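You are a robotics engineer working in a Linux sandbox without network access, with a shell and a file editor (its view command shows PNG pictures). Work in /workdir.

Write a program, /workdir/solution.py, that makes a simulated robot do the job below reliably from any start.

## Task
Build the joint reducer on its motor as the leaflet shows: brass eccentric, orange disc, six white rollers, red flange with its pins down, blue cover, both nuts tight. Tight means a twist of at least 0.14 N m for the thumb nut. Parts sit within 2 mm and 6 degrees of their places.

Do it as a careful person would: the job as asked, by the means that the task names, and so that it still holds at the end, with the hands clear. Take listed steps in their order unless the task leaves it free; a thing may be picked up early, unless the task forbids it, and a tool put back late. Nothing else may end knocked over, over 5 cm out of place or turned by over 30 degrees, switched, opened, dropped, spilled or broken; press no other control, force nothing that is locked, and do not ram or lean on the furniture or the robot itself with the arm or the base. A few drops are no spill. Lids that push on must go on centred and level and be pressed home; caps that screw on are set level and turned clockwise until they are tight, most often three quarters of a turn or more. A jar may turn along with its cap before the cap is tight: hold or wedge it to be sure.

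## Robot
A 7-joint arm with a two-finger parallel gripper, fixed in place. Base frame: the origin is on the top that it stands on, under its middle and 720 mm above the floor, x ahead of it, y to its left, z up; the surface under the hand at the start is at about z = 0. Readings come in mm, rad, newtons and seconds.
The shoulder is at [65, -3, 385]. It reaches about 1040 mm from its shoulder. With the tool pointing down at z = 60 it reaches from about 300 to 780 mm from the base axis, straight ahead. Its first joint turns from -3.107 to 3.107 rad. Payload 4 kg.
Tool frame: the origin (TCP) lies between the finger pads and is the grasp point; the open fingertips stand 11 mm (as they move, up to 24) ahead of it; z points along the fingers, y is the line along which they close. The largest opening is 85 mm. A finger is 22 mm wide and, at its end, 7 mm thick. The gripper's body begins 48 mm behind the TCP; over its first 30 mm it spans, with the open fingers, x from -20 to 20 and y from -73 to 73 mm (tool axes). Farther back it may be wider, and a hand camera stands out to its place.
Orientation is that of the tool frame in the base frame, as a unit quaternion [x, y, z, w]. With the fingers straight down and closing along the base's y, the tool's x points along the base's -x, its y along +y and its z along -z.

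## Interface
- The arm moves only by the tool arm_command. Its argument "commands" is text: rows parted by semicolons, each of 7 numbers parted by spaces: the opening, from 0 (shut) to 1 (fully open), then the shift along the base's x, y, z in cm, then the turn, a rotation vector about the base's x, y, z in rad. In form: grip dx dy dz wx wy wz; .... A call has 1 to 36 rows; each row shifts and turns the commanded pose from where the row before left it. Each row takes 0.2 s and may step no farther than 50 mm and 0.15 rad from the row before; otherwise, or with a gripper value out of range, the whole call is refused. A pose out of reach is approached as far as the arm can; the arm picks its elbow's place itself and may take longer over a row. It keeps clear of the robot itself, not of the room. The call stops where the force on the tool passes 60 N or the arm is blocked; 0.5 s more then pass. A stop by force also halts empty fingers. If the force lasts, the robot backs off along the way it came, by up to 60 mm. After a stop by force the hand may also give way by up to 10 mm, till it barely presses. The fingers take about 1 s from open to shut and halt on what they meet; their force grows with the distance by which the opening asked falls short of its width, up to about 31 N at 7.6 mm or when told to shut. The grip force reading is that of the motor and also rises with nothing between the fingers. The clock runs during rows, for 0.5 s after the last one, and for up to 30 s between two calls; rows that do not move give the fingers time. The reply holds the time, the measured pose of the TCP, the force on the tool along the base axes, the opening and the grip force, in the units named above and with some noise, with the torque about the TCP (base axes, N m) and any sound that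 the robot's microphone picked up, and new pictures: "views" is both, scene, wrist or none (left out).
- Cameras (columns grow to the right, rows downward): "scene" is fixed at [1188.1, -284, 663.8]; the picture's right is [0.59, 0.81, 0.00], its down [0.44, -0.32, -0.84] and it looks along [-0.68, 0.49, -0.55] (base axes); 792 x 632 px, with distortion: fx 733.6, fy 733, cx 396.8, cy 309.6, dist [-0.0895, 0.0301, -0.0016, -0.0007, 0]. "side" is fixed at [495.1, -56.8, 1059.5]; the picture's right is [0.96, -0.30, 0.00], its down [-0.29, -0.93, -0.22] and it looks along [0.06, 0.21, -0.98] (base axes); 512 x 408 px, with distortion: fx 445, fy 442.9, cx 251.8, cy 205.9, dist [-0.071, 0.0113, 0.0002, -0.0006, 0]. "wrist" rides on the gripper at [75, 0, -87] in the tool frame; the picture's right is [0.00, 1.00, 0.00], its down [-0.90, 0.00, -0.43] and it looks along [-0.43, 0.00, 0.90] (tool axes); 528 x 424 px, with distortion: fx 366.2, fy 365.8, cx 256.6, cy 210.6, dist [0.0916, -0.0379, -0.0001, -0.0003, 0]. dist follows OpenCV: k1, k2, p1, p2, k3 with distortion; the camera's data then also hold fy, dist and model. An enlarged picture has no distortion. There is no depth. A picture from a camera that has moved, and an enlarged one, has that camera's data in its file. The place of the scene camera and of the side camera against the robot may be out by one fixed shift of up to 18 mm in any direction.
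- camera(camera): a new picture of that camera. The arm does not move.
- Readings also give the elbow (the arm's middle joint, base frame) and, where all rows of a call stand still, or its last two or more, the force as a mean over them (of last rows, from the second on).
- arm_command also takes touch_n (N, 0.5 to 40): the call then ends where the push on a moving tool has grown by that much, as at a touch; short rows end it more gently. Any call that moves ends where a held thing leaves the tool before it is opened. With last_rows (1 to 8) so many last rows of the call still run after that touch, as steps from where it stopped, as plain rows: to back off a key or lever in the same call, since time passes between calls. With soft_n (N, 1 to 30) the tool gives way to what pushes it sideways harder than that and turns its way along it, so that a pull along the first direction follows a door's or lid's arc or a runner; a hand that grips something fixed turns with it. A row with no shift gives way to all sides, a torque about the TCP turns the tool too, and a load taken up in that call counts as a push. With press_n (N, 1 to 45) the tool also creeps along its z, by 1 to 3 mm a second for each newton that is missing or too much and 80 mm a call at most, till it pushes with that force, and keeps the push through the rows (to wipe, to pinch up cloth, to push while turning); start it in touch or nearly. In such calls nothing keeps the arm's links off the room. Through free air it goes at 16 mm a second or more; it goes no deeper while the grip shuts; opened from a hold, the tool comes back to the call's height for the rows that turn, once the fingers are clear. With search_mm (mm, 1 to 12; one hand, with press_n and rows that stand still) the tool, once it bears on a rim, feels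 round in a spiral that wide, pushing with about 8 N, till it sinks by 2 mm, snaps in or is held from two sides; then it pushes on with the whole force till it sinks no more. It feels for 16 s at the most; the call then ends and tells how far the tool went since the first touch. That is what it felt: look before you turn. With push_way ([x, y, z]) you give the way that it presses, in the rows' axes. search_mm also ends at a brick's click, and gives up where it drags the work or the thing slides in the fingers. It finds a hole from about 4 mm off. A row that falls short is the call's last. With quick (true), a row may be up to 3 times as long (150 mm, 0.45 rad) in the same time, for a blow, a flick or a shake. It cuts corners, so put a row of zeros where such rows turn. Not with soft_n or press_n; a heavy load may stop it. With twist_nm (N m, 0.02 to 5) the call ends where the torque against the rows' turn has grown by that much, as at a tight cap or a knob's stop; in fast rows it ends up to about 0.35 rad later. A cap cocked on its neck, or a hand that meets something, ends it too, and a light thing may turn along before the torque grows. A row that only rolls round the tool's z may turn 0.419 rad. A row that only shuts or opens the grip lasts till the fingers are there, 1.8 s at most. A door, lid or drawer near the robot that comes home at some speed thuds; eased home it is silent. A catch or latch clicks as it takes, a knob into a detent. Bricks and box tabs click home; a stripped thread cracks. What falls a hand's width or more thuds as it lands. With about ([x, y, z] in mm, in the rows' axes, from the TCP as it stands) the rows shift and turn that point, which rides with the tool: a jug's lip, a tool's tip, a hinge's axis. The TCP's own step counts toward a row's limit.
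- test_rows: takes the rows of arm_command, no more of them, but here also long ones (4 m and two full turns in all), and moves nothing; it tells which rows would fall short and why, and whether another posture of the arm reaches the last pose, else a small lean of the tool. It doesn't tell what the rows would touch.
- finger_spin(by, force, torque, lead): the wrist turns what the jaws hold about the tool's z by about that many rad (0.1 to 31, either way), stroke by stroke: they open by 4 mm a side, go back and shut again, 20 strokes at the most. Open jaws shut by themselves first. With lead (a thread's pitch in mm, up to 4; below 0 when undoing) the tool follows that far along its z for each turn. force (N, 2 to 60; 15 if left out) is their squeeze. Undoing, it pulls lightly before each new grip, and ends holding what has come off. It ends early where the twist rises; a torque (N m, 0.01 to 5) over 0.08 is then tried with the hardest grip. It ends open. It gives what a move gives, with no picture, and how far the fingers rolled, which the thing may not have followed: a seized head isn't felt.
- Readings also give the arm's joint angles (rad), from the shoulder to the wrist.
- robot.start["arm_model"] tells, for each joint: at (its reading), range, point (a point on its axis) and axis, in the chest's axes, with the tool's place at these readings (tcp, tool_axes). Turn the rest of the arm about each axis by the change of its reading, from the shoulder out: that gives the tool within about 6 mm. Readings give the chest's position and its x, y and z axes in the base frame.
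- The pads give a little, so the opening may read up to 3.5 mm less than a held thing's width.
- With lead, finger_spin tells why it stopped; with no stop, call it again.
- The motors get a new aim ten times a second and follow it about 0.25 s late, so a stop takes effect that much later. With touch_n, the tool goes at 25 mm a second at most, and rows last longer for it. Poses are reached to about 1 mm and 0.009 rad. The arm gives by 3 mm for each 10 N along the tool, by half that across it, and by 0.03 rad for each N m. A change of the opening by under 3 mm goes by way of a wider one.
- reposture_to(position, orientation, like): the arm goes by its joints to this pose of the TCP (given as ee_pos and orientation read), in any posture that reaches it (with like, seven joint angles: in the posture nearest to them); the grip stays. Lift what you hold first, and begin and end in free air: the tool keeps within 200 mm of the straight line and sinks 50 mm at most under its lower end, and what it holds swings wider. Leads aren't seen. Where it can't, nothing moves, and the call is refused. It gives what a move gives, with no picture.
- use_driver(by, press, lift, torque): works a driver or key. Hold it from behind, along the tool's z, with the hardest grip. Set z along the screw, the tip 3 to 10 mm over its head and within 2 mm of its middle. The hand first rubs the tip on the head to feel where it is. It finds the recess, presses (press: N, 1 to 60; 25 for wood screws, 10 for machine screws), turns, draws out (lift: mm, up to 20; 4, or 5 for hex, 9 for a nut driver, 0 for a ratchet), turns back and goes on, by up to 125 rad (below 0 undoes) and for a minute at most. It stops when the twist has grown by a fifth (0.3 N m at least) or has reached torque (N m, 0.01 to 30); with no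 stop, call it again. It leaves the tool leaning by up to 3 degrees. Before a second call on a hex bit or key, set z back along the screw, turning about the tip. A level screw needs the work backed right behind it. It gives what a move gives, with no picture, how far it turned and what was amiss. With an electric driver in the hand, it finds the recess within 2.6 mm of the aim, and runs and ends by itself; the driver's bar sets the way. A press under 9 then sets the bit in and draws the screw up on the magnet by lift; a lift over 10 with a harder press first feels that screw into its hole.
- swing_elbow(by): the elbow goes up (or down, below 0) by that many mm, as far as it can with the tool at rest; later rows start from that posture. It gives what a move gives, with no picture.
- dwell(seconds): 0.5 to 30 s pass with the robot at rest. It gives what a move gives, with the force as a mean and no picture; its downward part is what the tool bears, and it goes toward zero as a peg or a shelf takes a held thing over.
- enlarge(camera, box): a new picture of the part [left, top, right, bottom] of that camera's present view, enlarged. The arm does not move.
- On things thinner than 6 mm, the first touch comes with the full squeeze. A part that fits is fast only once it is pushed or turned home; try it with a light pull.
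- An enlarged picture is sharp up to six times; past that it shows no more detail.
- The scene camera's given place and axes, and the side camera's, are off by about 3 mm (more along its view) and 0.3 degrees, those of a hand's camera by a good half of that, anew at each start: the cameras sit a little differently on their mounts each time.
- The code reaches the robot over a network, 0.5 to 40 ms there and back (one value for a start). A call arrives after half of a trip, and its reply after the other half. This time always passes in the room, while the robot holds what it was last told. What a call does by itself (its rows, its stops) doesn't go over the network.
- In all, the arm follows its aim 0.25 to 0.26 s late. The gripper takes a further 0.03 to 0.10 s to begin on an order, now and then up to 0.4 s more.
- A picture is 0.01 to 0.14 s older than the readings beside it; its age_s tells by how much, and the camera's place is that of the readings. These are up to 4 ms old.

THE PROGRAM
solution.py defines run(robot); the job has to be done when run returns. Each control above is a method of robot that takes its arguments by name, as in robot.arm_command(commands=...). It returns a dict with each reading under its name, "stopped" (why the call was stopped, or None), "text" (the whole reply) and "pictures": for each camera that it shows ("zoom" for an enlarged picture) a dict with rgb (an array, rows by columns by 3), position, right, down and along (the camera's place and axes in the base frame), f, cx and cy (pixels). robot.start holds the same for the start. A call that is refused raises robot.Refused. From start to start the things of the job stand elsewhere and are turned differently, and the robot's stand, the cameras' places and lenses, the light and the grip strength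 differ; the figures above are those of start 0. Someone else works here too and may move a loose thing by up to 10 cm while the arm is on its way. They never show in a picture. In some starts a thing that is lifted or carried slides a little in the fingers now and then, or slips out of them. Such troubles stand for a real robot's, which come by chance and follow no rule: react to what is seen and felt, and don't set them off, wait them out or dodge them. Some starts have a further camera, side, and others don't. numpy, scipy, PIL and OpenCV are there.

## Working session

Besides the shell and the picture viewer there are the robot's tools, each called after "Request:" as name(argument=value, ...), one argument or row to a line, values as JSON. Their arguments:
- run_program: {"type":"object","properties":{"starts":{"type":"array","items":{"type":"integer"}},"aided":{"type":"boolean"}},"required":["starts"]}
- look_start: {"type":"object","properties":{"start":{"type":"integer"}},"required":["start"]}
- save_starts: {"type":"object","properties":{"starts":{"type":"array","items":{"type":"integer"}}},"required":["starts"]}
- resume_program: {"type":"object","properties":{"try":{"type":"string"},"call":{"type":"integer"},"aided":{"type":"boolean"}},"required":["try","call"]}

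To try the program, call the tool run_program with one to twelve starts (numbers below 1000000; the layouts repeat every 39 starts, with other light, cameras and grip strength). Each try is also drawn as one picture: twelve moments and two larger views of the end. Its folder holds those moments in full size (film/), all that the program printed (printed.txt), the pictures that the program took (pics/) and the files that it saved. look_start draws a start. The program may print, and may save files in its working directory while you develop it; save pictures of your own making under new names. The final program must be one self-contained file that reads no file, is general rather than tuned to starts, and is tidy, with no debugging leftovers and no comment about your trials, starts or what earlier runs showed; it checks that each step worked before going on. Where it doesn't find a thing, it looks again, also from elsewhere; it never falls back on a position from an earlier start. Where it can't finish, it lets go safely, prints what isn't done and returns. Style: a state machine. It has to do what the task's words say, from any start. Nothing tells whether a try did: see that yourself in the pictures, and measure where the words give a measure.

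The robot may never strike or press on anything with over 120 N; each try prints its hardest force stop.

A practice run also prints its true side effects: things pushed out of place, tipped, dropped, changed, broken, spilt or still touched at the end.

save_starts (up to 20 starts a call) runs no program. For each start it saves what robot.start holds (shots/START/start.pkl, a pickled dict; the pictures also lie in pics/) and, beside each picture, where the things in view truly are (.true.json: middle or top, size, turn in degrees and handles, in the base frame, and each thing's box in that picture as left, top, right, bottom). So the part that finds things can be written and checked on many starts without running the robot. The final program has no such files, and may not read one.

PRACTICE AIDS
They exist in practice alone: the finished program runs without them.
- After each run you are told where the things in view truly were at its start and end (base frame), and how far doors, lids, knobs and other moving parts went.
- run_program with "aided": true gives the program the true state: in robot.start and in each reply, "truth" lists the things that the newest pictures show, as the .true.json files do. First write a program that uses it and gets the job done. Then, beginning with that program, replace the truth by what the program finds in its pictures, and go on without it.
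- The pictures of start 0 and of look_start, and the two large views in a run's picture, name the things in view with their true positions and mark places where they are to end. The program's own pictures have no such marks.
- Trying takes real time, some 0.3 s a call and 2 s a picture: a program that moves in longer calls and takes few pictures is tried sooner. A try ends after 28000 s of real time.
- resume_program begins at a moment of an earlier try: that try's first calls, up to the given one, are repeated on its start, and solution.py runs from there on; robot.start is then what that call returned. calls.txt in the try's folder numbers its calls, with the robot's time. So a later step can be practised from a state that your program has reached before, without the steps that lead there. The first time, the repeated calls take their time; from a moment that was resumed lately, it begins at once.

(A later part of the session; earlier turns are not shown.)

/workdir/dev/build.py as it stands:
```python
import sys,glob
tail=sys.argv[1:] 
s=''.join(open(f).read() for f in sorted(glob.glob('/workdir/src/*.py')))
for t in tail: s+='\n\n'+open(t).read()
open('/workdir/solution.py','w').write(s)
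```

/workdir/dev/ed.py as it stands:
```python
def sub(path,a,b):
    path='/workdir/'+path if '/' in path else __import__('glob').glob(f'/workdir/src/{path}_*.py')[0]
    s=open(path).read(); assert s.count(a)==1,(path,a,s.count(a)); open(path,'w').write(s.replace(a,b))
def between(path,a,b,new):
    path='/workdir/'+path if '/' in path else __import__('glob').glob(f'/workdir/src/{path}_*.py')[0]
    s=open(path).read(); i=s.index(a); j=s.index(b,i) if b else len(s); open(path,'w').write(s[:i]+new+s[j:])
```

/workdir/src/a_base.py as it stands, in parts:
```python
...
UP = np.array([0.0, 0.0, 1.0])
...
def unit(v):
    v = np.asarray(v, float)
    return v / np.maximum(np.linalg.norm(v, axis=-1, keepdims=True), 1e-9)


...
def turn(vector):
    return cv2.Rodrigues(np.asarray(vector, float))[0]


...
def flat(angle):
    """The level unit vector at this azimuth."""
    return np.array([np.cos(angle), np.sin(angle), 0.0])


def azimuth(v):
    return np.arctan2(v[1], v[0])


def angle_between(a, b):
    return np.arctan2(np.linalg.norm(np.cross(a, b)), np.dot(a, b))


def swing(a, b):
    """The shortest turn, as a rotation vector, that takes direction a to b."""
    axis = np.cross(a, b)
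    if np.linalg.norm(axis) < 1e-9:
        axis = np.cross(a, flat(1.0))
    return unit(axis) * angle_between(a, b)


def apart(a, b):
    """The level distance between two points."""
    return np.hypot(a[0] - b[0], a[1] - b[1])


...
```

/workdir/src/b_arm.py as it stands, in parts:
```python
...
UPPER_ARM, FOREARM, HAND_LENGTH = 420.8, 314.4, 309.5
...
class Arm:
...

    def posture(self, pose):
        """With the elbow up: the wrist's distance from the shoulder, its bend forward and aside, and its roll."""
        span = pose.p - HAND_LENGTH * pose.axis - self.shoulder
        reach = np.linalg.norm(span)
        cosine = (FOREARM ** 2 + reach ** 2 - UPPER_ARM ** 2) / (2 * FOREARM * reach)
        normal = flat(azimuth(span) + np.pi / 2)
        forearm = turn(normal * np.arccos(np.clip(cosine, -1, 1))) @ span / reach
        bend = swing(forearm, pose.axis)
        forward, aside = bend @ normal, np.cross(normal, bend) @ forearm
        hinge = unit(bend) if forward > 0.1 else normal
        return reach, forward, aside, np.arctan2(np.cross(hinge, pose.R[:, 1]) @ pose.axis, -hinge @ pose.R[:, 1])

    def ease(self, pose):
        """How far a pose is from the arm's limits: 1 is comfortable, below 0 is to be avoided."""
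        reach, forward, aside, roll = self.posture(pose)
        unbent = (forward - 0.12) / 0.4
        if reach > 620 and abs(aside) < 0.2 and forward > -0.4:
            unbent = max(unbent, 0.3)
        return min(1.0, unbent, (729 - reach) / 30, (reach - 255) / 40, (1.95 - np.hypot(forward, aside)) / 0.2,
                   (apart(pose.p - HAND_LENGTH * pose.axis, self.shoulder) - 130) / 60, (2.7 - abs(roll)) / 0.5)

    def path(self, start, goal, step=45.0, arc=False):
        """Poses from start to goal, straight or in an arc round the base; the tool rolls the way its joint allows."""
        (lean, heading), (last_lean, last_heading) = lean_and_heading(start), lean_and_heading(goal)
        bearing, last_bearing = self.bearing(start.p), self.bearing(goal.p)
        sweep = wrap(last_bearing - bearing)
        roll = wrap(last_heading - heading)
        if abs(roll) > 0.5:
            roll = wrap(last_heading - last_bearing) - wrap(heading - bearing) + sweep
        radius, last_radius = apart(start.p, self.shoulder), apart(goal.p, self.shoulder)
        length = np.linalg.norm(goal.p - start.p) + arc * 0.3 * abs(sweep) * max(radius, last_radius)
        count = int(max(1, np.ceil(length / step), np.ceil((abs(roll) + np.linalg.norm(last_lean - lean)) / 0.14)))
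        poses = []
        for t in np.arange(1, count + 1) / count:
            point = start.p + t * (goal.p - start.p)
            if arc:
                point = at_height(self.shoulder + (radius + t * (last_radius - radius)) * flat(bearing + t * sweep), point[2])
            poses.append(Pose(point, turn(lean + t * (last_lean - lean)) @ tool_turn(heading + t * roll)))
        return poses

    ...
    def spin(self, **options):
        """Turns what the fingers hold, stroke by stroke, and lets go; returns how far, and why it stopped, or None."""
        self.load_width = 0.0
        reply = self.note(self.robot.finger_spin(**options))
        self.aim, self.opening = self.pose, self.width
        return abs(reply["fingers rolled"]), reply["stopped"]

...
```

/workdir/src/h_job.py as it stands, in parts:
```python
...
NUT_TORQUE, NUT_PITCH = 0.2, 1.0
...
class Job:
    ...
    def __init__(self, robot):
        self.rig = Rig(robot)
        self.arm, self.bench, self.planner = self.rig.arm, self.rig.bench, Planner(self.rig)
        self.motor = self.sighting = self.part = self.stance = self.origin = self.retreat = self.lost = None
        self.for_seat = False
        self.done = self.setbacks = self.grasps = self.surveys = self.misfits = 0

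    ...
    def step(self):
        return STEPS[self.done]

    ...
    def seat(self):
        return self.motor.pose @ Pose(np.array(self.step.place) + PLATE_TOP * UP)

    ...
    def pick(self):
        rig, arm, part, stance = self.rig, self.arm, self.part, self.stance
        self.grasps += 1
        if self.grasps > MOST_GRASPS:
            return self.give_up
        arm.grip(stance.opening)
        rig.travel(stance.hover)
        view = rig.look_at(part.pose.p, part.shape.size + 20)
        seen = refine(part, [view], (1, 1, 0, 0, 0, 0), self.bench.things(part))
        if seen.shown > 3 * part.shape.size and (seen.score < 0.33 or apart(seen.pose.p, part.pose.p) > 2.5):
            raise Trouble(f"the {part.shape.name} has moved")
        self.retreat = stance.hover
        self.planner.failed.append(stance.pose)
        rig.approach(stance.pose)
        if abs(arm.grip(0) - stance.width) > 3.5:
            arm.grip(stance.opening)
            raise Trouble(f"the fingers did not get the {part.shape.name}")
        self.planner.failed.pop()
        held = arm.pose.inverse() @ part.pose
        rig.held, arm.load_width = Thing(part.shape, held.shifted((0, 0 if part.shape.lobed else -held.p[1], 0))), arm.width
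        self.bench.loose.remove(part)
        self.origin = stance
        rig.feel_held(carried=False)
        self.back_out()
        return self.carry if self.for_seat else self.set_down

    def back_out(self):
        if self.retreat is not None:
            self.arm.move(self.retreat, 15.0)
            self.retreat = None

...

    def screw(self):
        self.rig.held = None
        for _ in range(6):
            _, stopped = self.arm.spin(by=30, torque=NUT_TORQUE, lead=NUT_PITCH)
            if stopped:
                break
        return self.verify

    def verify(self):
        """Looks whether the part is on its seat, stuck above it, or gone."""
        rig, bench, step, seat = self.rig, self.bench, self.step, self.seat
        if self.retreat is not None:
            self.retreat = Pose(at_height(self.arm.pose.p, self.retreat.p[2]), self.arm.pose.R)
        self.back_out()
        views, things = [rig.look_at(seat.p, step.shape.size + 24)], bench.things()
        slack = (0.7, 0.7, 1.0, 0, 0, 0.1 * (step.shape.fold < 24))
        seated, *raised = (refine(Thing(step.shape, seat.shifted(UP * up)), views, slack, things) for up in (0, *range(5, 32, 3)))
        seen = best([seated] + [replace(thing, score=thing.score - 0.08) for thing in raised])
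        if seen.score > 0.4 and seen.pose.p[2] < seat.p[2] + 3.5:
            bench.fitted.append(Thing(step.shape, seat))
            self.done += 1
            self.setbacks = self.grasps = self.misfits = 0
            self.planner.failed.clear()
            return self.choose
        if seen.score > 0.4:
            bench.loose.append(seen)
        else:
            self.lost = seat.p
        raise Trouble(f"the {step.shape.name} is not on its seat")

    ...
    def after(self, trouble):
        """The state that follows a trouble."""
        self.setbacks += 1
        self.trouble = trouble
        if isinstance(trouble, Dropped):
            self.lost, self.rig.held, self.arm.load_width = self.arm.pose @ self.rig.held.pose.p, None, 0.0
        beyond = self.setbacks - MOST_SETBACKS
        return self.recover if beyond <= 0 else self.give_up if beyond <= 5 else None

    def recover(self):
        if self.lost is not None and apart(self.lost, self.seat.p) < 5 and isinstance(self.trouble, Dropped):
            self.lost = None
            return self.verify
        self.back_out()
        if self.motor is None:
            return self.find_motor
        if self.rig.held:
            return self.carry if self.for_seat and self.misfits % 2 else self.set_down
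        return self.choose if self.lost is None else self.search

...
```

```bash
cd /workdir && grep -n -B7 -A12 "Dropped" runs/016_start5/log.txt | cut -c1-210; cat dev/t_plan.py; ls runs | tr '\n' ' '
```

```text
48-136-138 [2] verify 1s 
49-138-138 [2] choose 0s roll[594 241   7]t89s64
50-   ident [143, 141] roll[593 241   7]t91s72 d [-0.2 -0.   0.2] err[-0.6  0.4  0.2] truetilt 90
51-138-144 [2] inspect 3s 
52-144-144 [2] plan 2s seat=False lean0 m1.45 w14 o23 h[ 0.  0. 23.]
53-   held 154 [-0.7 -0.1 23.9] d [-0.2 -0.1  0.3] [-0.   0.5  0. ] s0.60 w12.8 err[-0.5  0.2 -0.4] truetilt 90
54-144-154 [2] pick 0s 
55:154-155 [2] set_down 0s !!! Dropped: the part slipped out of the fingers
56-155-155 [2] recover 0s 
57-      156 arm_command {} p [608.3  69.5  82.4] w 0.0 |  stopped in row 2: the held thing left the tool; the commanded pose is now the measured one
58-   UNTWIST [607.5  69.6  82.8] [ 0.5  1.   0.6  1.5 -0.7  0.9 -0.1]
59-   stock + roll[674  23   7]t91s75  - 
60-155-163 [2] search 2s 
61-163-163 [2] choose 0s roll[552 216  20]t0s79
62-   ident [167, 165] roll[552 216  19]t0s72 d [-0.3  0.1 -0.7] err[-1.2  0.3 -0.2] truetilt 0
63-163-168 [2] inspect 1s 
64-168-168 [2] plan 1s seat=True lean0 m1.75 w14 o23 h[ 0.  0. 27.]
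65-   held 176 [-0.3 -0.1 27.6] d [-0.3 -0.1  0.1] [ 0.1  0.2 -0. ] s0.58 w14.0 err[-1.4  0.6 -0.7] truetilt 0
66-168-176 [2] pick 1s 
67-   held 178 [-0.2 -0.2 27.5] d [ 0.1 -0.1 -0.1] [ 0.   0.2 -0. ] s0.56 w14.0 err[-0.5  0.6 -0.2] truetilt 0
--
80-203-209 [3] insert 0s [ 0.4  0.2 -0.2]
81-   verify [-0.   0.4  1.6] yaw0.0 s0.71 [69, 71, 28, 22, 6, 5, 14, 14, 8, 8] err[-1.1  0.3  1.6] truetilt 0
82-209-211 [4] verify 1s 
83-211-211 [4] choose 0s roll[674  23   7]t91s75
84-   ident [216, 214] roll[674  24   7]t90s73 d [-0.   0.5 -0. ] err[-0.8  0.8 -0.4] truetilt 90
85-211-217 [4] inspect 2s 
86-217-217 [4] plan 1s seat=False lean0 m1.32 w20 o29 h[ 0.   0.  19.3]
87:217-224 [4] pick 0s !!! Dropped: the part slipped out of the fingers
88-      225 arm_command {} p [673.9  23.   81.3] w 0.2 |  stopped in row 1: the held thing left the tool; the commanded pose is now the measured one
89-224-225 [4] recover 0s 
90-   stock + roll[674  23   6]t91s76  - 
91-225-230 [4] search 3s 
92-230-230 [4] choose 0s roll[674  23   6]t91s76
93-   ident [234, 232] roll[674  23   7]t90s67 d [-0.1  0.3  1.1] err[-0.9  0.3  0.1] truetilt 90
94-230-235 [4] inspect 3s 
95-235-235 [4] plan 1s seat=False lean0 m1.49 w20 o29 h[ 0.   0.  19.3]
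96-   held 246 [-0.3 -0.1 19.7] d [-0.7 -0.1  0.3] [-0.1 -0.   0. ] s0.76 w19.9 err[-0.7 -0.5 -0.2] truetilt 90
97-235-246 [4] pick 1s 
98-   held 248 [-0.5 -0.1 20. ] d [-0.2  0.   0.3] [-0.1 -0.   0. ] s0.77 w19.9 err[-1.3  0.2 -0.3] truetilt 91
99-      252 arm_command {'touch_n': 3} p [608.2  72.4  26.2] w 19.9 |  stopped in row 4: the force on the tool changed by as much as was asked; the commanded pose now lies on the row's line, as far along as th
from lib import *
SH={s.name:s for s in (MOTOR,PEDESTAL,LEAFLET,PEG_BOARD,DISC_HOLDER,CLUTTER,ECCENTRIC,DISC,ROLLER,FLANGE,COVER,NUT)}
class Fake:
    def __init__(s,n): s.start=pickle.load(open(f'/workdir/shots/{n}/start.pkl','rb'))
def one(r):
    T,P,D=pickle.load(open(f'/workdir/my/bench_{r}.pkl','rb')); T=[Thing(SH[n],Pose(p,R),s) for n,p,R,s in T]
    job=Job(Fake(r.split('start')[1])); b=job.bench; job.motor=T[0]; job.rig.floor=LOW_FLOOR
    b.loose=[t for t in T if t.shape is CLUTTER or isinstance(t.shape,Part)]; b.fixtures=[t for t in T if t not in b.loose]
    among=cv2.convexHull(np.float32([t.pose.p[:2] for t in T if t.shape is not CLUTTER]))
    b.ground=[(p,d) for p,d in zip(P,D) if d>20 and cv2.pointPolygonTest(among,p[:2].tolist(),True)>-30]
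    out=[]
    for job.done in range(12):
        job.choose(); part=job.part; o=f'{part.shape.name[:3]}'
        for k in range(4):
            t0=time.time(); st=job.planner.straight_grasp(part,job.seat)
            if st: o+=f' S{st.merit:.1f}'*int(k>0 or st.merit<1.1)+' lean'*int(st.pose.axis[2]>-.99)+(f'({time.time()-t0:.0f}s)' if time.time()-t0>4 else ''); break
            st=job.planner.regrasp(part)
            if not st: o+=f' NONE{part.pose.p.round()}t{np.degrees(angle_between(part.pose.axis,UP)):.0f} spots{len(job.planner.free_spots(part))}'; break
            b.loose.remove(part); held=Thing(part.shape,st.pose.inverse()@part.pose); job.arm.pose=st.hover
            put=job.planner.setting_down(held,st.width); new=Thing(part.shape,put.pose@held.pose)
            if new.shape.reversible and new.pose.axis[2]<-.5: new.pose=new.pose@Pose(np.zeros(3),DOWNWARD)
            ln=lambda p:np.degrees(np.arctan2(p.R[2,0],-p.R[2,2]))
            o+=f' R[t{np.degrees(angle_between(part.pose.axis,UP)):.0f}>{np.degrees(angle_between(new.pose.axis,UP)):.0f} l{ln(st.pose):.0f}>{ln(put.pose):.0f} m{st.merit:.1f} {time.time()-t0:.0f}s]'
            part=new; b.loose.append(part)
        b.loose.remove(part); b.fitted.append(Thing(part.shape,job.seat)); out.append(o)
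    return r[4:]+' '+' | '.join(out)
if __name__=='__main__':
    from multiprocessing import Pool
    with Pool(2) as p:
        for x in p.imap(one,sys.argv[1:] or [r for r in RUNS if '32' not in r]): print(x,flush=True)
003_start1 004_start1 005_start1 006_start1 007_start0 007_start5 007_start9 008_start20 008_start22 008_start25 008_start26 008_start27 008_start3 008_start30 008_start36 008_start6 008_start7 009_start0 010_start0 010_start27 011_start10 011_start2 011_start20 011_start24 011_start25 011_start26 011_start3 011_start32 011_start36 011_start5 011_start6 011_start9 012_start29 012_start34 013_start29 014_start21 014_start29 014_start34 016_start0 016_start27 016_start5 016_start6 017_start27 
```

```bash
cd /workdir/dev && cat > e1.py <<'EOF'
from ed import *
between('b','    def posture(self, pose):','    def path(self','''    def posture(self, pose):
        """With the elbow up: the wrist's reach, the upper arm's tilt, the wrist's bend forward and aside, and its roll."""
        span = pose.p - HAND_LENGTH * pose.axis - self.shoulder
        reach = np.linalg.norm(span)
        at_wrist, at_shoulder = (np.arccos(np.clip((near ** 2 + reach ** 2 - far ** 2) / (2 * near * reach), -1, 1))
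                                 for near, far in ((FOREARM, UPPER_ARM), (UPPER_ARM, FOREARM)))
        normal = flat(azimuth(span) + np.pi / 2)
        forearm = turn(normal * at_wrist) @ span / reach
        bend = swing(forearm, pose.axis)
        forward, aside = bend @ normal, np.cross(normal, bend) @ forearm
        hinge = unit(bend) if forward > 0.1 else normal
        roll = np.arctan2(np.cross(hinge, pose.R[:, 1]) @ pose.axis, -hinge @ pose.R[:, 1])
        return reach, angle_between(UP, span) - at_shoulder, forward, aside, roll

    def ease(self, pose):
        """How far a pose is from the arm's limits: 1 is comfortable, below 0 is to be avoided."""
        reach, tilt, forward, aside, roll = self.posture(pose)
        unbent = (forward - 0.12) / 0.4
        if reach > 620 and abs(aside) < 0.2 and forward > -0.4:
            unbent = max(unbent, 0.3)
        return min(1.0, unbent, (729 - reach) / 30, (reach - 255) / 40, (tilt - 0.05) / 0.3, (1.95 - np.hypot(forward, aside)) / 0.2,
                   (apart(pose.p - HAND_LENGTH * pose.axis, self.shoulder) - 130) / 60, (2.7 - abs(roll)) / 0.5)

''')
sub('b','''lets go; returns how far, and why it stopped, or None."""''','''lets go; returns why it stopped, or None."""''')
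sub('b','''        return abs(reply["fingers rolled"]), reply["stopped"]''','''        return reply["stopped"]''')
between('h','    def screw(self):','    def verify(self):','''    def screw(self):
        """Turns the nut down until the twist rises to the tightening torque."""
        self.rig.held = None
        stops = (self.arm.spin(by=30, torque=NUT_TORQUE, lead=NUT_PITCH) for _ in range(6))
        self.tight = "rose to the torque" in next(filter(None, stops), "")
        return self.verify

''')
sub('h','''        if seen.score > 0.4 and seen.pose.p[2] < seat.p[2] + 3.5:''','''        if seen.score > 0.4 and seen.pose.p[2] < seat.p[2] + 3.5 and (self.tight or not step.thread):''')
sub('h','''            self.setbacks = self.grasps = self.misfits = 0
            self.planner''','''            self.setbacks = self.grasps = self.misfits = 0
            self.tight = False
            self.planner''')
sub('h','''        self.for_seat = False
''','''        self.for_seat = self.tight = self.dropped = False
''')
sub('h','''        self.bench.loose.remove(part)
        self.origin = stance
''','''        self.bench.loose.remove(part)
        if self.for_seat and self.step.thread and apart(part.pose.p, self.seat.p) < 2:
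            return self.screw
        self.origin = stance
''')
sub('h','''        self.trouble = trouble
        if isinstance(trouble, Dropped):
''','''        self.dropped = isinstance(trouble, Dropped)
        if self.dropped:
''')
between('h','''        if self.lost is not None and apart(self.lost, self.seat.p) < 5''','''        if self.rig.held:
            return self.carry''','''        if self.dropped and apart(self.lost, self.seat.p) < 5:
            self.lost = None
            return self.verify
        self.back_out()
        if self.motor is None:
            return self.find_motor
''')
EOF
python3 e1.py && cd .. && python3 dev/build.py dev/hooks.py && export OMP_NUM_THREADS=1 OPENBLAS_NUM_THREADS=1 && cd dev && time python3 t_plan.py 2>&1 | cut -c1-330
```

```text
start0 ecc | dis | rol | rol | rol | rol R[t0>0 l15>15 m1.8 4s] S1.8 | rol R[t0>0 l-15>-15 m1.8 3s] S1.8 | rol R[t88>0 l-35>57 m0.9 1s] S1.8 | fla | cov R[t0>0 l30>30 m1.8 1s] S1.8 | nut | nut
start27 ecc lean | dis R[t0>0 l-15>-15 m1.5 1s] S1.2 | rol R[t0>0 l-15>-15 m1.8 3s] S1.7 | rol R[t0>0 l-15>-15 m1.8 4s] S1.7 | rol lean | rol lean | rol | rol R[t0>0 l-15>-15 m1.7 3s] S1.4 | fla R[t0>0 l-28>-28 m1.5 2s] S1.5 | cov R[t0>0 l-15>-15 m1.6 2s] S1.4 | nut R[t0>0 l-28>-28 m1.8 7s] S1.7 | nut
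start10 ecc R[t92>0 l-28>60 m1.0 2s] S1.8 | dis | rol | rol R[t0>0 l0>0 m1.5 18s] S1.8 | rol | rol | rol | rol | fla | cov R[t0>0 l-35>-35 m1.5 1s] S1.8 | nut | nut
start2 ecc | dis | rol R[t0>0 l-15>-15 m1.8 23s] S1.8 | rol | rol | rol | rol R[t0>0 l-15>-15 m1.7 3s] S1.8 | rol | fla | cov R[t0>0 l30>30 m1.8 1s] S1.8 | nut | nut
start20 ecc | dis | rol R[t0>0 l-15>-15 m1.7 3s] S1.8 | rol R[t0>0 l-15>-15 m1.5 2s] S1.8 | rol R[t0>0 l-15>-15 m1.3 4s] S1.8 | rol | rol | rol R[t0>0 l-28>-28 m1.5 2s] S1.4 | fla | cov | nut | nut R[t0>0 l-35>-35 m1.5 5s] S1.5
start24 ecc | dis | rol | rol R[t0>0 l-15>-15 m1.7 2s] S1.8 | rol | rol | rol R[t0>0 l-15>-15 m1.8 2s] S1.8 | rol | fla | cov R[t0>0 l15>15 m1.8 1s] S1.8 | nut | nut R[t0>0 l-28>-28 m1.8 1s] S1.8
start25 ecc R[t91>90 l-15>-15 m0.9 1s] R[t90>0 l-28>62 m1.1 2s] S1.8 | dis R[t0>0 l15>15 m1.8 1s] S1.4 | rol | rol | rol | rol | rol | rol R[t0>0 l-15>-15 m1.5 2s] S1.8 | fla | cov R[t0>0 l55>55 m1.4 0s] S1.8 | nut | nut R[t0>0 l-15>-15 m1.8 10s] S1.8
start26 ecc R[t0>0 l30>30 m1.1 3s] S1.8 | dis | rol | rol | rol | rol | rol | rol R[t0>0 l-15>-15 m1.8 2s] S1.7 | fla | cov R[t0>0 l-28>-28 m1.5 1s] S1.8 | nut | nut
start3 ecc R[t0>0 l15>15 m1.4 4s] S1.8 | dis | rol | rol | rol R[t0>0 l-15>-15 m1.8 2s] S1.5 | rol | rol R[t0>0 l-15>-15 m1.7 2s] S1.5 | rol | fla | cov R[t0>0 l30>30 m1.5 1s] S1.8 | nut | nut R[t75>90 l-15>-0 m1.8 1s] R[t90>0 l-28>62 m1.8 1s] S1.8
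start36 ecc R[t0>0 l-15>-15 m1.3 4s] S1.8 | dis | rol S1.0 | rol R[t0>0 l0>0 m1.4 15s] S1.8 | rol | rol | rol | rol R[t0>0 l-15>-15 m1.5 2s] S1.6 | fla | cov R[t0>0 l30>30 m1.5 1s] S1.8 | nut | nut
start5 ecc R[t91>0 l-28>61 m1.0 1s] S1.8 | dis R[t0>0 l30>30 m1.4 1s] S1.3 | rol | rol R[t92>90 l0>-2 m1.5 3s] R[t90>0 l-28>62 m1.0 1s] S1.8 | rol | rol | rol | rol | fla R[t0>0 l45>45 m1.5 0s] S1.8 | cov | nut | nut
start6 ecc R[t0>0 l30>30 m1.4 2s] S1.8 | dis | rol | rol | rol | rol | rol | rol R[t0>0 l-15>-15 m1.6 2s] S1.8 | fla | cov R[t0>0 l-28>-28 m1.5 1s] S1.8 | nut | nut R[t180>180 l0>-0 m1.5 19s] R[t180>90 l62>-28 m0.9 25s] R[t90>0 l-35>55 m1.7 2s] S1.8
start9 ecc | dis | rol | rol | rol | rol | rol | rol | fla | cov R[t0>0 l45>45 m1.5 1s] S1.8 | nut R[t151>180 l0>29 m1.0 1s] R[t180>90 l62>-28 m0.9 17s] R[t90>0 l-35>55 m1.8 1s] S1.8 | nut
real	4m7.847s
user	7m39.552s
sys	0m0.383s
```

Request:
run_program(
  starts=[201,220,204,198,205,197,231,221,215,217,202,219],
  aided=true,
)

```text
start 201: the program did not end by itself; ended at 41 s after 40 calls; force stops 0; side effects: none; picture: runs/018_start201/film.png
truly, at the start (base frame, mm): brass eccentric middle [891.0, 191.0, 6.0], turned -19.0 degrees; lobed disc middle [710.0, 249.0, 22.0], turned 18.0 degrees; ring roller middle [382.0, 282.0, 19.0], turned 5.0 degrees; ring roller middle [596.0, 73.0, 10.0], turned 80.0 degrees; ring roller middle [566.0, 119.0, 10.0], turned -54.0 degrees; ring roller middle [310.0, 132.0, 10.0], turned -43.0 degrees; ring roller middle [527.0, 101.0, 10.0], turned -86.0 degrees; ring roller middle [462.0, 51.0, 10.0], turned -66.0 degrees; output flange middle [704.0, 84.0, 20.0], turned 178.0 degrees; reducer cover middle [850.0, 287.0, 9.0], turned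 125.0 degrees; thumb nut middle [521.0, 56.0, 13.0], turned -52.0 degrees; thumb nut middle [453.0, 337.0, 13.0], turned -32.0 degrees
truly, at the end (base frame, mm): brass eccentric middle [891.0, 191.0, 6.0], turned -19.0 degrees; lobed disc middle [710.0, 249.0, 22.0], turned 18.0 degrees; ring roller middle [382.0, 282.0, 19.0], turned 5.0 degrees; ring roller middle [596.0, 73.0, 10.0], turned 80.0 degrees; ring roller middle [566.0, 119.0, 10.0], turned -54.0 degrees; ring roller middle [310.0, 132.0, 10.0], turned -43.0 degrees; ring roller middle [527.0, 101.0, 10.0], turned -86.0 degrees; ring roller middle [462.0, 51.0, 10.0], turned -66.0 degrees; output flange middle [704.0, 84.0, 20.0], turned 178.0 degrees; reducer cover middle [850.0, 287.0, 9.0], turned 125.0 degrees; thumb nut middle [521.0, 56.0, 13.0], turned -52.0 degrees; thumb nut middle [453.0, 337.0, 13.0], turned -32.0 degrees; disc holder middle [713.0, 218.0, 11.0], turned 3.0 degrees

start 220: the program ran to its end; ended at 1374 s after 554 calls; force stops 0; side effects: none; picture: runs/018_start220/film.png
truly, at the start (base frame, mm): brass eccentric middle [417.0, 147.0, 9.0], turned 4.0 degrees; lobed disc middle [741.0, 339.0, 22.0], turned 21.0 degrees; ring roller middle [596.0, 391.0, 10.0], turned 67.0 degrees; ring roller middle [281.0, 131.0, 10.0], turned 65.0 degrees; ring roller middle [656.0, 349.0, 10.0], turned -160.0 degrees; ring roller middle [410.0, 259.0, 19.0], turned -172.0 degrees; ring roller middle [427.0, 105.0, 10.0], turned 113.0 degrees; ring roller middle [283.0, 343.0, 10.0], turned -75.0 degrees; output flange middle [768.0, 95.0, 20.0], turned -96.0 degrees; reducer cover middle [928.0, 406.0, 9.0], turned 124.0 degrees; thumb nut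 middle [626.0, 244.0, 21.0], turned -180.0 degrees; thumb nut middle [545.0, 151.0, 13.0], turned 27.0 degrees; plug-in relay middle [195.0, 310.0, 17.0], turned 6.0 degrees; power connector middle [245.0, 240.0, 11.0], turned -5.0 degrees; mainboard leaflet middle [45.0, 579.0, 133.0], turned 0.0 degrees; motor connector middle [190.0, 225.0, 11.0], turned 3.0 degrees
truly, at the end (base frame, mm): brass eccentric middle [577.0, 255.0, 78.0], turned 6.0 degrees; lobed disc middle [576.0, 257.0, 77.0], turned -68.0 degrees; ring roller middle [592.0, 226.0, 82.0], turned 10.0 degrees; ring roller middle [558.0, 284.0, 82.0], turned 64.0 degrees; ring roller middle [558.0, 226.0, 82.0], turned 109.0 degrees; ring roller middle [542.0, 255.0, 82.0], turned 81.0 degrees; ring roller middle [608.0, 255.0, 82.0], turned 115.0 degrees; ring roller middle [592.0, 284.0, 82.0], turned 30.0 degrees; output flange middle [575.0, 255.0, 95.0], turned 80.0 degrees; reducer cover middle [575.0, 255.0, 101.0], turned 179.0 degrees; thumb nut middle [626.0, 244.0, 21.0], turned -180.0 degrees; thumb nut middle [542.0, 255.0, 111.0], turned -29.0 degrees; disc holder middle [746.0, 308.0, 11.0], turned 6.0 degrees; peg holder middle [421.0, 234.0, 8.0], turned 4.0 degrees; reducer leaflet middle [586.0, 564.0, 133.0], turned -3.0 degrees; power connector middle [245.0, 240.0, 11.0], turned -5.0 degrees
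Not done: nut
calls 554 cpu 392 8:insert:lange does not go home 8:insert:lange does not go home 11:pick: free way for the hand 11:pick: free way for the hand 11:pick: free way for the hand 11:pick: free way for the hand 11:pick: free way for the hand 11:pick: free way for the hand 11:pick: free way for the hand 11:pick: free way for the hand 11:pick: free way for the hand 11:pick: free way for the hand 11:pick: free way for the

start 204: the program ran to its end; ended at 1163 s after 518 calls; force stops 0; side effects: none; picture: runs/018_start204/film.png
truly, at the start (base frame, mm): brass eccentric middle [550.0, -49.0, 6.0], turned 103.0 degrees; lobed disc middle [672.0, -256.0, 22.0], turned -29.0 degrees; ring roller middle [376.0, -256.0, 10.0], turned 148.0 degrees; ring roller middle [572.0, -17.0, 10.0], turned 109.0 degrees; ring roller middle [647.0, -392.0, 10.0], turned 62.0 degrees; ring roller middle [507.0, 58.0, 10.0], turned -119.0 degrees; ring roller middle [425.0, 42.0, 10.0], turned 82.0 degrees; ring roller middle [445.0, -220.0, 10.0], turned 153.0 degrees; output flange middle [572.0, -487.0, 20.0], turned -113.0 degrees; reducer cover middle [881.0, -354.0, 9.0], turned 162.0 degrees; thumb nut middle [450.0, -157.0, 17.0], turned 71.0 degrees; thumb nut middle [619.0, -120.0, 13.0], turned 38.0 degrees; disc holder middle [652.0, -280.0, 11.0], turned -44.0 degrees; peg holder middle [442.0, -67.0, 8.0], turned -45.0 degrees
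truly, at the end (base frame, mm): brass eccentric middle [553.0, -193.0, 78.0], turned -38.0 degrees; lobed disc middle [551.0, -192.0, 77.0], turned -35.0 degrees; ring roller middle [519.0, -199.0, 82.0], turned -3.0 degrees; ring roller middle [575.0, -215.0, 82.0], turned -33.0 degrees; ring roller middle [543.0, -223.0, 82.0], turned 139.0 degrees; ring roller middle [584.0, -182.0, 82.0], turned 90.0 degrees; ring roller middle [560.0, -159.0, 82.0], turned -33.0 degrees; ring roller middle [528.0, -168.0, 82.0], turned 2.0 degrees; output flange middle [551.0, -191.0, 95.0], turned 112.0 degrees; reducer cover middle [551.0, -191.0, 101.0], turned 135.0 degrees; thumb nut middle [528.0, -168.0, 111.0], turned -107.0 degrees; thumb nut middle [575.0, -214.0, 111.0], turned -59.0 degrees; disc holder middle [652.0, -280.0, 11.0], turned -44.0 degrees; reducer leaflet middle [768.0, -13.0, 133.0], turned -47.0 degrees; peg holder middle [442.0, -67.0, 8.0], turned -45.0 degrees
The reducer is built.
calls 518 cpu 154 7:pick:did not get the roller 7:inspect:ler where one was seen

start 198: the program ran to its end; ended at 1155 s after 554 calls; force stops 0; side effects: none; picture: runs/018_start198/film.png
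truly, at the start (base frame, mm): brass eccentric middle [816.0, 202.0, 6.0], turned 100.0 degrees; lobed disc middle [655.0, 183.0, 22.0], turned -14.0 degrees; ring roller middle [397.0, 371.0, 10.0], turned -132.0 degrees; ring roller middle [382.0, 60.0, 10.0], turned -177.0 degrees; ring roller middle [424.0, 440.0, 10.0], turned 78.0 degrees; ring roller middle [256.0, 353.0, 10.0], turned -44.0 degrees; ring roller middle [323.0, 119.0, 10.0], turned 91.0 degrees; ring roller middle [471.0, 164.0, 10.0], turned 44.0 degrees; output flange middle [545.0, 400.0, 20.0], turned 42.0 degrees; reducer cover middle [830.0, 394.0, 9.0], turned 58.0 degrees; thumb nut middle [274.0, 304.0, 11.0], turned 63.0 degrees; thumb nut middle [522.0, 90.0, 13.0], turned -71.0 degrees; reducer leaflet middle [446.0, 573.0, 133.0], turned -1.0 degrees; peg holder middle [360.0, 265.0, 8.0], turned 0.0 degrees; plug-in relay middle [145.0, 310.0, 17.0], turned 6.0 degrees; power connector middle [195.0, 240.0, 11.0], turned -5.0 degrees
truly, at the end (base frame, mm): brass eccentric middle [527.0, 255.0, 78.0], turned -2.0 degrees; lobed disc middle [526.0, 253.0, 77.0], turned 75.0 degrees; ring roller middle [509.0, 226.0, 82.0], turned 110.0 degrees; ring roller middle [542.0, 226.0, 82.0], turned 93.0 degrees; ring roller middle [558.0, 255.0, 82.0], turned -13.0 degrees; ring roller middle [509.0, 284.0, 82.0], turned -56.0 degrees; ring roller middle [542.0, 283.0, 82.0], turned -14.0 degrees; ring roller middle [492.0, 255.0, 82.0], turned -59.0 degrees; output flange middle [525.0, 255.0, 95.0], turned -65.0 degrees; reducer cover middle [525.0, 254.0, 101.0], turned 0.0 degrees; thumb nut middle [558.0, 255.0, 111.0], turned -24.0 degrees; thumb nut middle [492.0, 255.0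, 111.0], turned -112.0 degrees; disc holder middle [641.0, 154.0, 11.0], turned -29.0 degrees; peg holder middle [360.0, 265.0, 8.0], turned 0.0 degrees; reducer leaflet middle [446.0, 573.0, 133.0], turned -1.0 degrees
The reducer is built.
calls 554 cpu 149 7:pick:ped out of the fingers

start 205: the program ran to its end; ended at 1005 s after 418 calls; force stops 0; side effects: none; picture: runs/018_start205/film.png
truly, at the start (base frame, mm): brass eccentric middle [712.0, 183.0, 9.0], turned 174.0 degrees; lobed disc middle [713.0, 297.0, 22.0], turned 15.0 degrees; ring roller middle [538.0, 135.0, 10.0], turned 70.0 degrees; ring roller middle [505.0, 92.0, 10.0], turned 72.0 degrees; ring roller middle [517.0, 350.0, 10.0], turned 92.0 degrees; ring roller middle [564.0, 172.0, 10.0], turned 64.0 degrees; ring roller middle [629.0, 270.0, 18.0], turned 112.0 degrees; ring roller middle [682.0, 134.0, 10.0], turned 56.0 degrees; output flange middle [764.0, 72.0, 20.0], turned 128.0 degrees; reducer cover middle [846.0, 393.0, 9.0], turned -48.0 degrees; thumb nut middle [539.0, 406.0, 13.0], turned 77.0 degrees; thumb nut middle [575.0, 361.0, 13.0], turned -9.0 degrees
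truly, at the end (base frame, mm): brass eccentric middle [577.0, 255.0, 78.0], turned 2.0 degrees; lobed disc middle [575.0, 255.0, 77.0], turned 6.0 degrees; ring roller middle [591.0, 226.0, 82.0], turned 11.0 degrees; ring roller middle [558.0, 284.0, 82.0], turned 79.0 degrees; ring roller middle [608.0, 255.0, 82.0], turned -77.0 degrees; ring roller middle [542.0, 255.0, 82.0], turned -102.0 degrees; ring roller middle [558.0, 227.0, 82.0], turned -8.0 degrees; ring roller middle [591.0, 284.0, 82.0], turned 25.0 degrees; output flange middle [575.0, 255.0, 95.0], turned 80.0 degrees; reducer cover middle [575.0, 255.0, 101.0], turned 0.0 degrees; thumb nut middle [608.0, 255.0, 111.0], turned 38.0 degrees; thumb nut middle [542.0, 255.0, 111.0], turned -75.0 degrees; disc holder middle [715.0, 266.0, 11.0], turned 0.0 degrees; peg holder middle [410.0, 265.0, 8.0], turned 0.0 degrees; reducer leaflet middle [523.0, 566.0, 133.0], turned 2.0 degrees
The reducer is built.
calls 418 cpu 119

start 197: the program ran to its end; ended at 1034 s after 447 calls; force stops 0; side effects: none; picture: runs/018_start197/film.png
truly, at the start (base frame, mm): brass eccentric middle [467.0, 408.0, 6.0], turned 113.0 degrees; lobed disc middle [695.0, 305.0, 22.0], turned 5.0 degrees; ring roller middle [651.0, 391.0, 10.0], turned 106.0 degrees; ring roller middle [485.0, 111.0, 10.0], turned 112.0 degrees; ring roller middle [578.0, 263.0, 18.0], turned -23.0 degrees; ring roller middle [423.0, 374.0, 10.0], turned -144.0 degrees; ring roller middle [286.0, 342.0, 10.0], turned -143.0 degrees; ring roller middle [320.0, 151.0, 10.0], turned -45.0 degrees; output flange middle [767.0, 146.0, 20.0], turned 120.0 degrees; reducer cover middle [818.0, 379.0,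 9.0], turned -175.0 degrees; thumb nut middle [551.0, 384.0, 13.0], turned -115.0 degrees; thumb nut middle [339.0, 402.0, 13.0], turned -98.0 degrees; peg holder middle [360.0, 265.0, 8.0], turned 0.0 degrees; power connector middle [195.0, 240.0, 11.0], turned -5.0 degrees; motor connector middle [140.0, 225.0, 11.0], turned 3.0 degrees
truly, at the end (base frame, mm): brass eccentric middle [527.0, 256.0, 78.0], turned 7.0 degrees; lobed disc middle [525.0, 256.0, 77.0], turned -7.0 degrees; ring roller middle [558.0, 255.0, 82.0], turned 91.0 degrees; ring roller middle [508.0, 227.0, 82.0], turned 5.0 degrees; ring roller middle [492.0, 255.0, 82.0], turned -128.0 degrees; ring roller middle [542.0, 226.0, 82.0], turned -22.0 degrees; ring roller middle [508.0, 284.0, 82.0], turned -140.0 degrees; ring roller middle [541.0, 283.0, 82.0], turned -150.0 degrees; output flange middle [525.0, 255.0, 95.0], turned 64.0 degrees; reducer cover middle [525.0, 256.0, 101.0], turned -120.0 degrees; thumb nut middle [492.0, 255.0, 111.0], turned -151.0 degrees; thumb nut middle [558.0, 255.0, 111.0], turned -152.0 degrees; disc holder middle [691.0, 274.0, 11.0], turned -10.0 degrees; reducer leaflet middle [558.0, 542.0, 133.0], turned 2.0 degrees; peg holder middle [360.0, 265.0, 8.0], turned 0.0 degrees
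The reducer is built.
calls 447 cpu 127 8:carry: free way for the hand

start 231: the program ran to its end; ended at 1107 s after 479 calls; force stops 0; side effects: none; picture: runs/018_start231/film.png
truly, at the start (base frame, mm): brass eccentric middle [380.0, -129.0, 6.0], turned -133.0 degrees; lobed disc middle [730.0, -237.0, 22.0], turned -48.0 degrees; ring roller middle [606.0, -82.0, 10.0], turned 99.0 degrees; ring roller middle [607.0, -178.0, 18.0], turned 105.0 degrees; ring roller middle [387.0, -253.0, 10.0], turned 7.0 degrees; ring roller middle [599.0, -219.0, 18.0], turned -113.0 degrees; ring roller middle [561.0, -95.0, 10.0], turned 96.0 degrees; ring roller middle [315.0, -80.0, 10.0], turned -171.0 degrees; output flange middle [570.0, -382.0, 20.0], turned 105.0 degrees; reducer cover middle [867.0, -323.0, 9.0], turned 92.0 degrees; thumb nut middle [505.0, -294.0, 13.0], turned -50.0 degrees; thumb nut middle [546.0, 0.0, 13.0], turned 160.0 degrees; peg holder middle [442.0, -67.0, 8.0], turned -45.0 degrees
truly, at the end (base frame, mm): brass eccentric middle [553.0, -193.0, 78.0], turned -43.0 degrees; lobed disc middle [552.0, -191.0, 77.0], turned -55.0 degrees; ring roller middle [575.0, -215.0, 82.0], turned 38.0 degrees; ring roller middle [543.0, -223.0, 82.0], turned 0.0 degrees; ring roller middle [583.0, -183.0, 82.0], turned -143.0 degrees; ring roller middle [519.0, -200.0, 82.0], turned 67.0 degrees; ring roller middle [528.0, -168.0, 82.0], turned 157.0 degrees; ring roller middle [560.0, -159.0, 82.0], turned 111.0 degrees; output flange middle [552.0, -191.0, 95.0], turned 13.0 degrees; reducer cover middle [552.0, -191.0, 101.0], turned -106.0 degrees; thumb nut middle [528.0, -168.0, 111.0], turned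 -136.0 degrees; thumb nut middle [575.0, -214.0, 111.0], turned 71.0 degrees; disc holder middle [703.0, -252.0, 11.0], turned -63.0 degrees; reducer leaflet middle [720.0, 26.0, 133.0], turned -42.0 degrees; peg holder middle [442.0, -67.0, 8.0], turned -45.0 degrees
The reducer is built.
calls 479 cpu 137

start 221: the program ran to its end; ended at 1017 s after 450 calls; force stops 0; side effects: none; picture: runs/018_start221/film.png
truly, at the start (base frame, mm): brass eccentric middle [825.0, 235.0, 12.0], turned 24.0 degrees; lobed disc middle [665.0, 307.0, 22.0], turned 16.0 degrees; ring roller middle [541.0, 379.0, 10.0], turned -51.0 degrees; ring roller middle [219.0, 316.0, 10.0], turned -178.0 degrees; ring roller middle [589.0, 159.0, 10.0], turned 13.0 degrees; ring roller middle [392.0, 371.0, 10.0], turned 50.0 degrees; ring roller middle [398.0, 414.0, 10.0], turned 78.0 degrees; ring roller middle [623.0, 399.0, 10.0], turned -123.0 degrees; output flange middle [707.0, 133.0, 20.0], turned -4.0 degrees; reducer cover middle [823.0, 270.0, 9.0], turned 21.0 degrees; thumb nut middle [505.0, 133.0, 13.0], turned -31.0 degrees; thumb nut middle [471.0, 404.0, 13.0], turned -166.0 degrees
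truly, at the end (base frame, mm): brass eccentric middle [527.0, 256.0, 78.0], turned 18.0 degrees; lobed disc middle [525.0, 257.0, 77.0], turned -12.0 degrees; ring roller middle [492.0, 255.0, 82.0], turned -147.0 degrees; ring roller middle [541.0, 284.0, 82.0], turned -13.0 degrees; ring roller middle [508.0, 226.0, 82.0], turned -170.0 degrees; ring roller middle [508.0, 284.0, 82.0], turned 35.0 degrees; ring roller middle [558.0, 255.0, 82.0], turned 71.0 degrees; ring roller middle [541.0, 226.0, 82.0], turned -17.0 degrees; output flange middle [525.0, 255.0, 95.0], turned -88.0 degrees; reducer cover middle [525.0, 255.0, 101.0], turned -120.0 degrees; thumb nut middle [492.0, 255.0, 111.0], turned -77.0 degrees; thumb nut middle [558.0, 255.0, 111.0], turned 143.0 degrees; disc holder middle [667.0, 275.0, 11.0], turned 1.0 degrees; peg holder middle [360.0, 265.0, 8.0], turned 0.0 degrees; reducer leaflet middle [506.0, 555.0, 133.0], turned -5.0 degrees
The reducer is built.
calls 450 cpu 113 7:inspect:ler where one was seen

start 215: the program ran to its end; ended at 83 s after 72 calls; force stops 0; side effects: none; picture: runs/018_start215/film.png
truly, at the start (base frame, mm): brass eccentric middle [640.0, -184.0, 6.0], turned -117.0 degrees; lobed disc middle [493.0, -164.0, 22.0], turned -6.0 degrees; ring roller middle [392.0, 41.0, 10.0], turned -139.0 degrees; ring roller middle [435.0, 123.0, 10.0], turned 150.0 degrees; ring roller middle [205.0, 140.0, 10.0], turned -30.0 degrees; ring roller middle [315.0, -173.0, 10.0], turned 37.0 degrees; ring roller middle [241.0, -152.0, 10.0], turned 11.0 degrees; ring roller middle [555.0, 19.0, 10.0], turned 37.0 degrees; output flange middle [472.0, 37.0, 20.0], turned -176.0 degrees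; reducer cover middle [697.0, -246.0, 9.0], turned 131.0 degrees; thumb nut middle [353.0, 234.0, 13.0], turned -125.0 degrees; thumb nut middle [146.0, 132.0, 13.0], turned -100.0 degrees; disc holder middle [483.0, -194.0, 11.0], turned -21.0 degrees
truly, at the end (base frame, mm): brass eccentric middle [640.0, -184.0, 6.0], turned -117.0 degrees; lobed disc middle [493.0, -164.0, 22.0], turned -6.0 degrees; ring roller middle [392.0, 41.0, 10.0], turned -139.0 degrees; ring roller middle [435.0, 123.0, 10.0], turned 150.0 degrees; ring roller middle [205.0, 140.0, 10.0], turned -30.0 degrees; ring roller middle [315.0, -173.0, 10.0], turned 37.0 degrees; ring roller middle [241.0, -152.0, 10.0], turned 11.0 degrees; ring roller middle [555.0, 19.0, 10.0], turned 37.0 degrees; output flange middle [472.0, 37.0, 20.0], turned -176.0 degrees; reducer cover middle [697.0, -246.0, 9.0], turned 131.0 degrees; thumb nut middle [353.0, 234.0, 13.0], turned -125.0 degrees; thumb nut middle [146.0, 132.0, 13.0], turned -100.0 degrees
Not done: eccentric, disc, roller, roller, roller, roller, roller, roller, flange, cover, nut, nut
calls 56 cpu 12 0:find_motor:y there; nothing moved 0:find_motor:y there; nothing moved 0:find_motor:y there; nothing moved 0:find_motor:y there; nothing moved 0:find_motor:y there; nothing moved 0:find_motor:y there; nothing moved 0:find_motor:y there; nothing moved 0:find_motor:y there; nothing moved 0:find_motor:y there; nothing moved 0:find_motor:y there; nothing moved 0:find_motor:y there; nothing moved 0:pa

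start 217: the program ran to its end; ended at 1077 s after 480 calls; force stops 0; side effects: none; picture: runs/018_start217/film.png
truly, at the start (base frame, mm): brass eccentric middle [578.0, 78.0, 6.0], turned 147.0 degrees; lobed disc middle [856.0, 281.0, 22.0], turned 18.0 degrees; ring roller middle [771.0, 183.0, 10.0], turned -69.0 degrees; ring roller middle [632.0, 324.0, 10.0], turned -122.0 degrees; ring roller middle [805.0, 62.0, 10.0], turned -32.0 degrees; ring roller middle [544.0, 269.0, 10.0], turned 51.0 degrees; ring roller middle [384.0, 237.0, 10.0], turned 173.0 degrees; ring roller middle [787.0, 236.0, 10.0], turned 58.0 degrees; output flange middle [696.0, 49.0, 20.0], turned -50.0 degrees; reducer cover middle [714.0, 335.0, 9.0], turned 172.0 degrees; thumb nut middle [587.0, 281.0, 13.0], turned 74.0 degrees; thumb nut middle [583.0, 347.0, 13.0], turned 122.0 degrees; peg holder middle [496.0, 137.0, 8.0], turned -15.0 degrees; power connector middle [345.0, 190.0, 11.0], turned -5.0 degrees; motor connector middle [290.0, 175.0, 11.0], turned 3.0 degrees
truly, at the end (base frame, mm): brass eccentric middle [677.0, 205.0, 78.0], turned 5.0 degrees; lobed disc middle [679.0, 204.0, 77.0], turned 154.0 degrees; ring roller middle [658.0, 176.0, 82.0], turned 141.0 degrees; ring roller middle [708.0, 205.0, 82.0], turned -105.0 degrees; ring roller middle [692.0, 234.0, 82.0], turned -116.0 degrees; ring roller middle [642.0, 205.0, 82.0], turned -174.0 degrees; ring roller middle [658.0, 234.0, 82.0], turned -160.0 degrees; ring roller middle [692.0, 177.0, 82.0], turned -46.0 degrees; output flange middle [675.0, 205.0, 95.0], turned -131.0 degrees; reducer cover middle [675.0, 205.0, 101.0], turned 61.0 degrees; thumb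 nut middle [642.0, 205.0, 111.0], turned -26.0 degrees; thumb nut middle [708.0, 205.0, 111.0], turned 72.0 degrees; peg holder middle [496.0, 137.0, 8.0], turned -15.0 degrees; disc holder middle [859.0, 249.0, 11.0], turned 3.0 degrees; reducer leaflet middle [687.0, 509.0, 133.0], turned 2.0 degrees
The reducer is built.
calls 480 cpu 120

start 202: the program ran to its end; ended at 760 s after 499 calls; force stops 0; side effects: none; picture: runs/018_start202/film.png
truly, at the start (base frame, mm): brass eccentric middle [532.0, 146.0, 6.0], turned 42.0 degrees; lobed disc middle [644.0, 165.0, 22.0], turned 11.0 degrees; ring roller middle [400.0, 221.0, 10.0], turned 112.0 degrees; ring roller middle [429.0, 427.0, 7.0], turned 3.0 degrees; ring roller middle [245.0, 313.0, 10.0], turned 79.0 degrees; ring roller middle [566.0, 390.0, 10.0], turned 22.0 degrees; ring roller middle [330.0, 159.0, 10.0], turned 158.0 degrees; ring roller middle [517.0, 407.0, 10.0], turned -42.0 degrees; output flange middle [753.0, 113.0, 20.0], turned 156.0 degrees; reducer cover middle [798.0, 325.0, 9.0], turned 110.0 degrees; thumb nut middle [458.0, 199.0, 13.0], turned 14.0 degrees; thumb nut middle [491.0, 365.0, 13.0], turned 159.0 degrees; plug-in relay middle [145.0, 310.0, 17.0], turned 6.0 degrees; peg holder middle [390.0, 339.0, 8.0], turned -7.0 degrees; power connector middle [195.0, 240.0, 11.0], turned -5.0 degrees; motor connector middle [140.0, 225.0, 11.0], turned 3.0 degrees
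truly, at the end (base frame, mm): brass eccentric middle [527.0, 255.0, 78.0], turned 12.0 degrees; lobed disc middle [527.0, 254.0, 77.0], turned 72.0 degrees; ring roller middle [492.0, 255.0, 82.0], turned -172.0 degrees; ring roller middle [225.0, 408.0, 7.0], turned -118.0 degrees; ring roller middle [245.0, 313.0, 10.0], turned 79.0 degrees; ring roller middle [508.0, 226.0, 82.0], turned -98.0 degrees; ring roller middle [330.0, 159.0, 10.0], turned 158.0 degrees; ring roller middle [542.0, 226.0, 82.0], turned -82.0 degrees; output flange middle [753.0, 113.0, 20.0], turned 156.0 degrees; reducer cover middle [798.0, 325.0, 9.0], turned 110.0 degrees; thumb nut middle [458.0, 199.0, 13.0], turned 14.0 degrees; thumb nut middle [491.0, 365.0, 13.0], turned 159.0 degrees; plug-in relay middle [145.0, 310.0, 17.0], turned 6.0 degrees; mainboard leaflet middle [-5.0, 579.0, 133.0], turned 0.0 degrees; power connector middle [195.0, 240.0, 11.0], turned -5.0 degrees; motor connector middle [140.0, 225.0, 11.0], turned 3.0 degrees
Not done: roller, roller, roller, flange, cover, nut, nut
calls 499 cpu 165 4:pick:did not get the roller 4:inspect:ler where one was seen

start 219: the program ran to its end; ended at 588 s after 362 calls; force stops 0; side effects: none; picture: runs/018_start219/film.png
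truly, at the start (base frame, mm): brass eccentric middle [512.0, -272.0, 6.0], turned -99.0 degrees; lobed disc middle [642.0, -281.0, 22.0], turned -47.0 degrees; ring roller middle [395.0, -279.0, 10.0], turned 101.0 degrees; ring roller middle [406.0, -48.0, 19.0], turned 93.0 degrees; ring roller middle [570.0, -91.0, 10.0], turned 0.0 degrees; ring roller middle [298.0, -212.0, 10.0], turned -88.0 degrees; ring roller middle [548.0, -378.0, 10.0], turned 11.0 degrees; ring roller middle [612.0, -118.0, 10.0], turned -52.0 degrees; output flange middle [655.0, -162.0, 20.0], turned 11.0 degrees; reducer cover middle [752.0, -365.0, 9.0], turned -45.0 degrees; thumb nut middle [551.0, -30.0, 13.0], turned -167.0 degrees; thumb nut middle [213.0, -94.0, 13.0], turned 92.0 degrees; reducer leaflet middle [687.0, 32.0, 133.0], turned -43.0 degrees; peg holder middle [371.0, -67.0, 8.0], turned -45.0 degrees; disc holder middle [615.0, -297.0, 11.0], turned -62.0 degrees
truly, at the end (base frame, mm): brass eccentric middle [483.0, -193.0, 78.0], turned -40.0 degrees; lobed disc middle [484.0, -191.0, 77.0], turned -118.0 degrees; ring roller middle [458.0, -168.0, 82.0], turned -49.0 degrees; ring roller middle [449.0, -200.0, 82.0], turned -73.0 degrees; ring roller middle [472.0, -223.0, 82.0], turned 90.0 degrees; ring roller middle [298.0, -212.0, 10.0], turned -88.0 degrees; ring roller middle [513.0, -182.0, 82.0], turned 45.0 degrees; ring roller middle [504.0, -215.0, 82.0], turned -112.0 degrees; output flange middle [655.0, -162.0, 20.0], turned 11.0 degrees; reducer cover middle [752.0, -365.0, 9.0], turned -45.0 degrees; thumb nut middle [551.0, -30.0, 13.0], turned -167.0 degrees; thumb nut middle [213.0, -94.0, 13.0], turned 92.0 degrees; mainboard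 leaflet middle [335.0, 413.0, 133.0], turned -45.0 degrees
Not done: roller, flange, cover, nut, nut
calls 361 cpu 189 0:survey: free way for the hand 0:survey:uld not be looked over 6:carry:ped out of the fingers 7:inspect:ler where one was seen 7:inspect:ler where one was seen 7:inspect:ler where one was seen 7:inspect:ler where one was seen 7:inspect:ler where one was seen 7:inspect:ler where one was seen 7:inspect:ler where one was seen 7:search:y there; nothing moved 7:inspect:ler where one was seen 7:inspect
```

```bash
cd /workdir; ls runs/018_start201; cat runs/018_start201/printed.txt | tail -5; tail -8 runs/018_start201/log.txt | cut -c1-400; tail -3 runs/018_start201/calls.txt | cut -c1-300; echo; head -12 runs/018_start215/log.txt | cut -c1-330; head -8 runs/018_start215/calls.txt | cut -c1-300
```

```text
calls.txt
film
film.png
log.txt
pics
printed.txt
solution.py
0-3 [0] find_motor 3s 
3-12 [0] measure_motor 2s 
38 41.4 s enlarge
39 41.4 s enlarge
40 41.5 s enlarge

   UNTWIST [-492.8  236.8  322.4] [-3.1  1.1  1.5  1.  -1.1  1.8  0.6]
0-5 [0] find_motor 1s !!! Refused: it found no way there; nothing moved
5-5 [0] recover 0s 
   UNTWIST [-495.1  237.6  332.5] [-3.1  1.1  1.7  1.  -1.3  1.9  0.6]
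5-9 [0] find_motor 1s !!! Refused: it found no way there; nothing moved
9-9 [0] recover 0s 
   UNTWIST [-497.2  239.8  339.1] [-3.1  1.1  1.7  1.  -1.2  1.9  0.6]
9-13 [0] find_motor 1s !!! Refused: it found no way there; nothing moved
13-13 [0] recover 0s 
   UNTWIST [-499.9  240.4  349.8] [-3.1  1.1  1.7  1.  -1.2  1.8  0.6]
13-17 [0] find_motor 1s !!! Refused: it found no way there; nothing moved
17-17 [0] recover 0s 
1 9.1 s arm_command
2 12.8 s arm_command
3 14.3 s dwell
4 15.2 s arm_command
5 16.7 s dwell
6 18.6 s arm_command
7 20.1 s dwell
8 20.9 s arm_command
```

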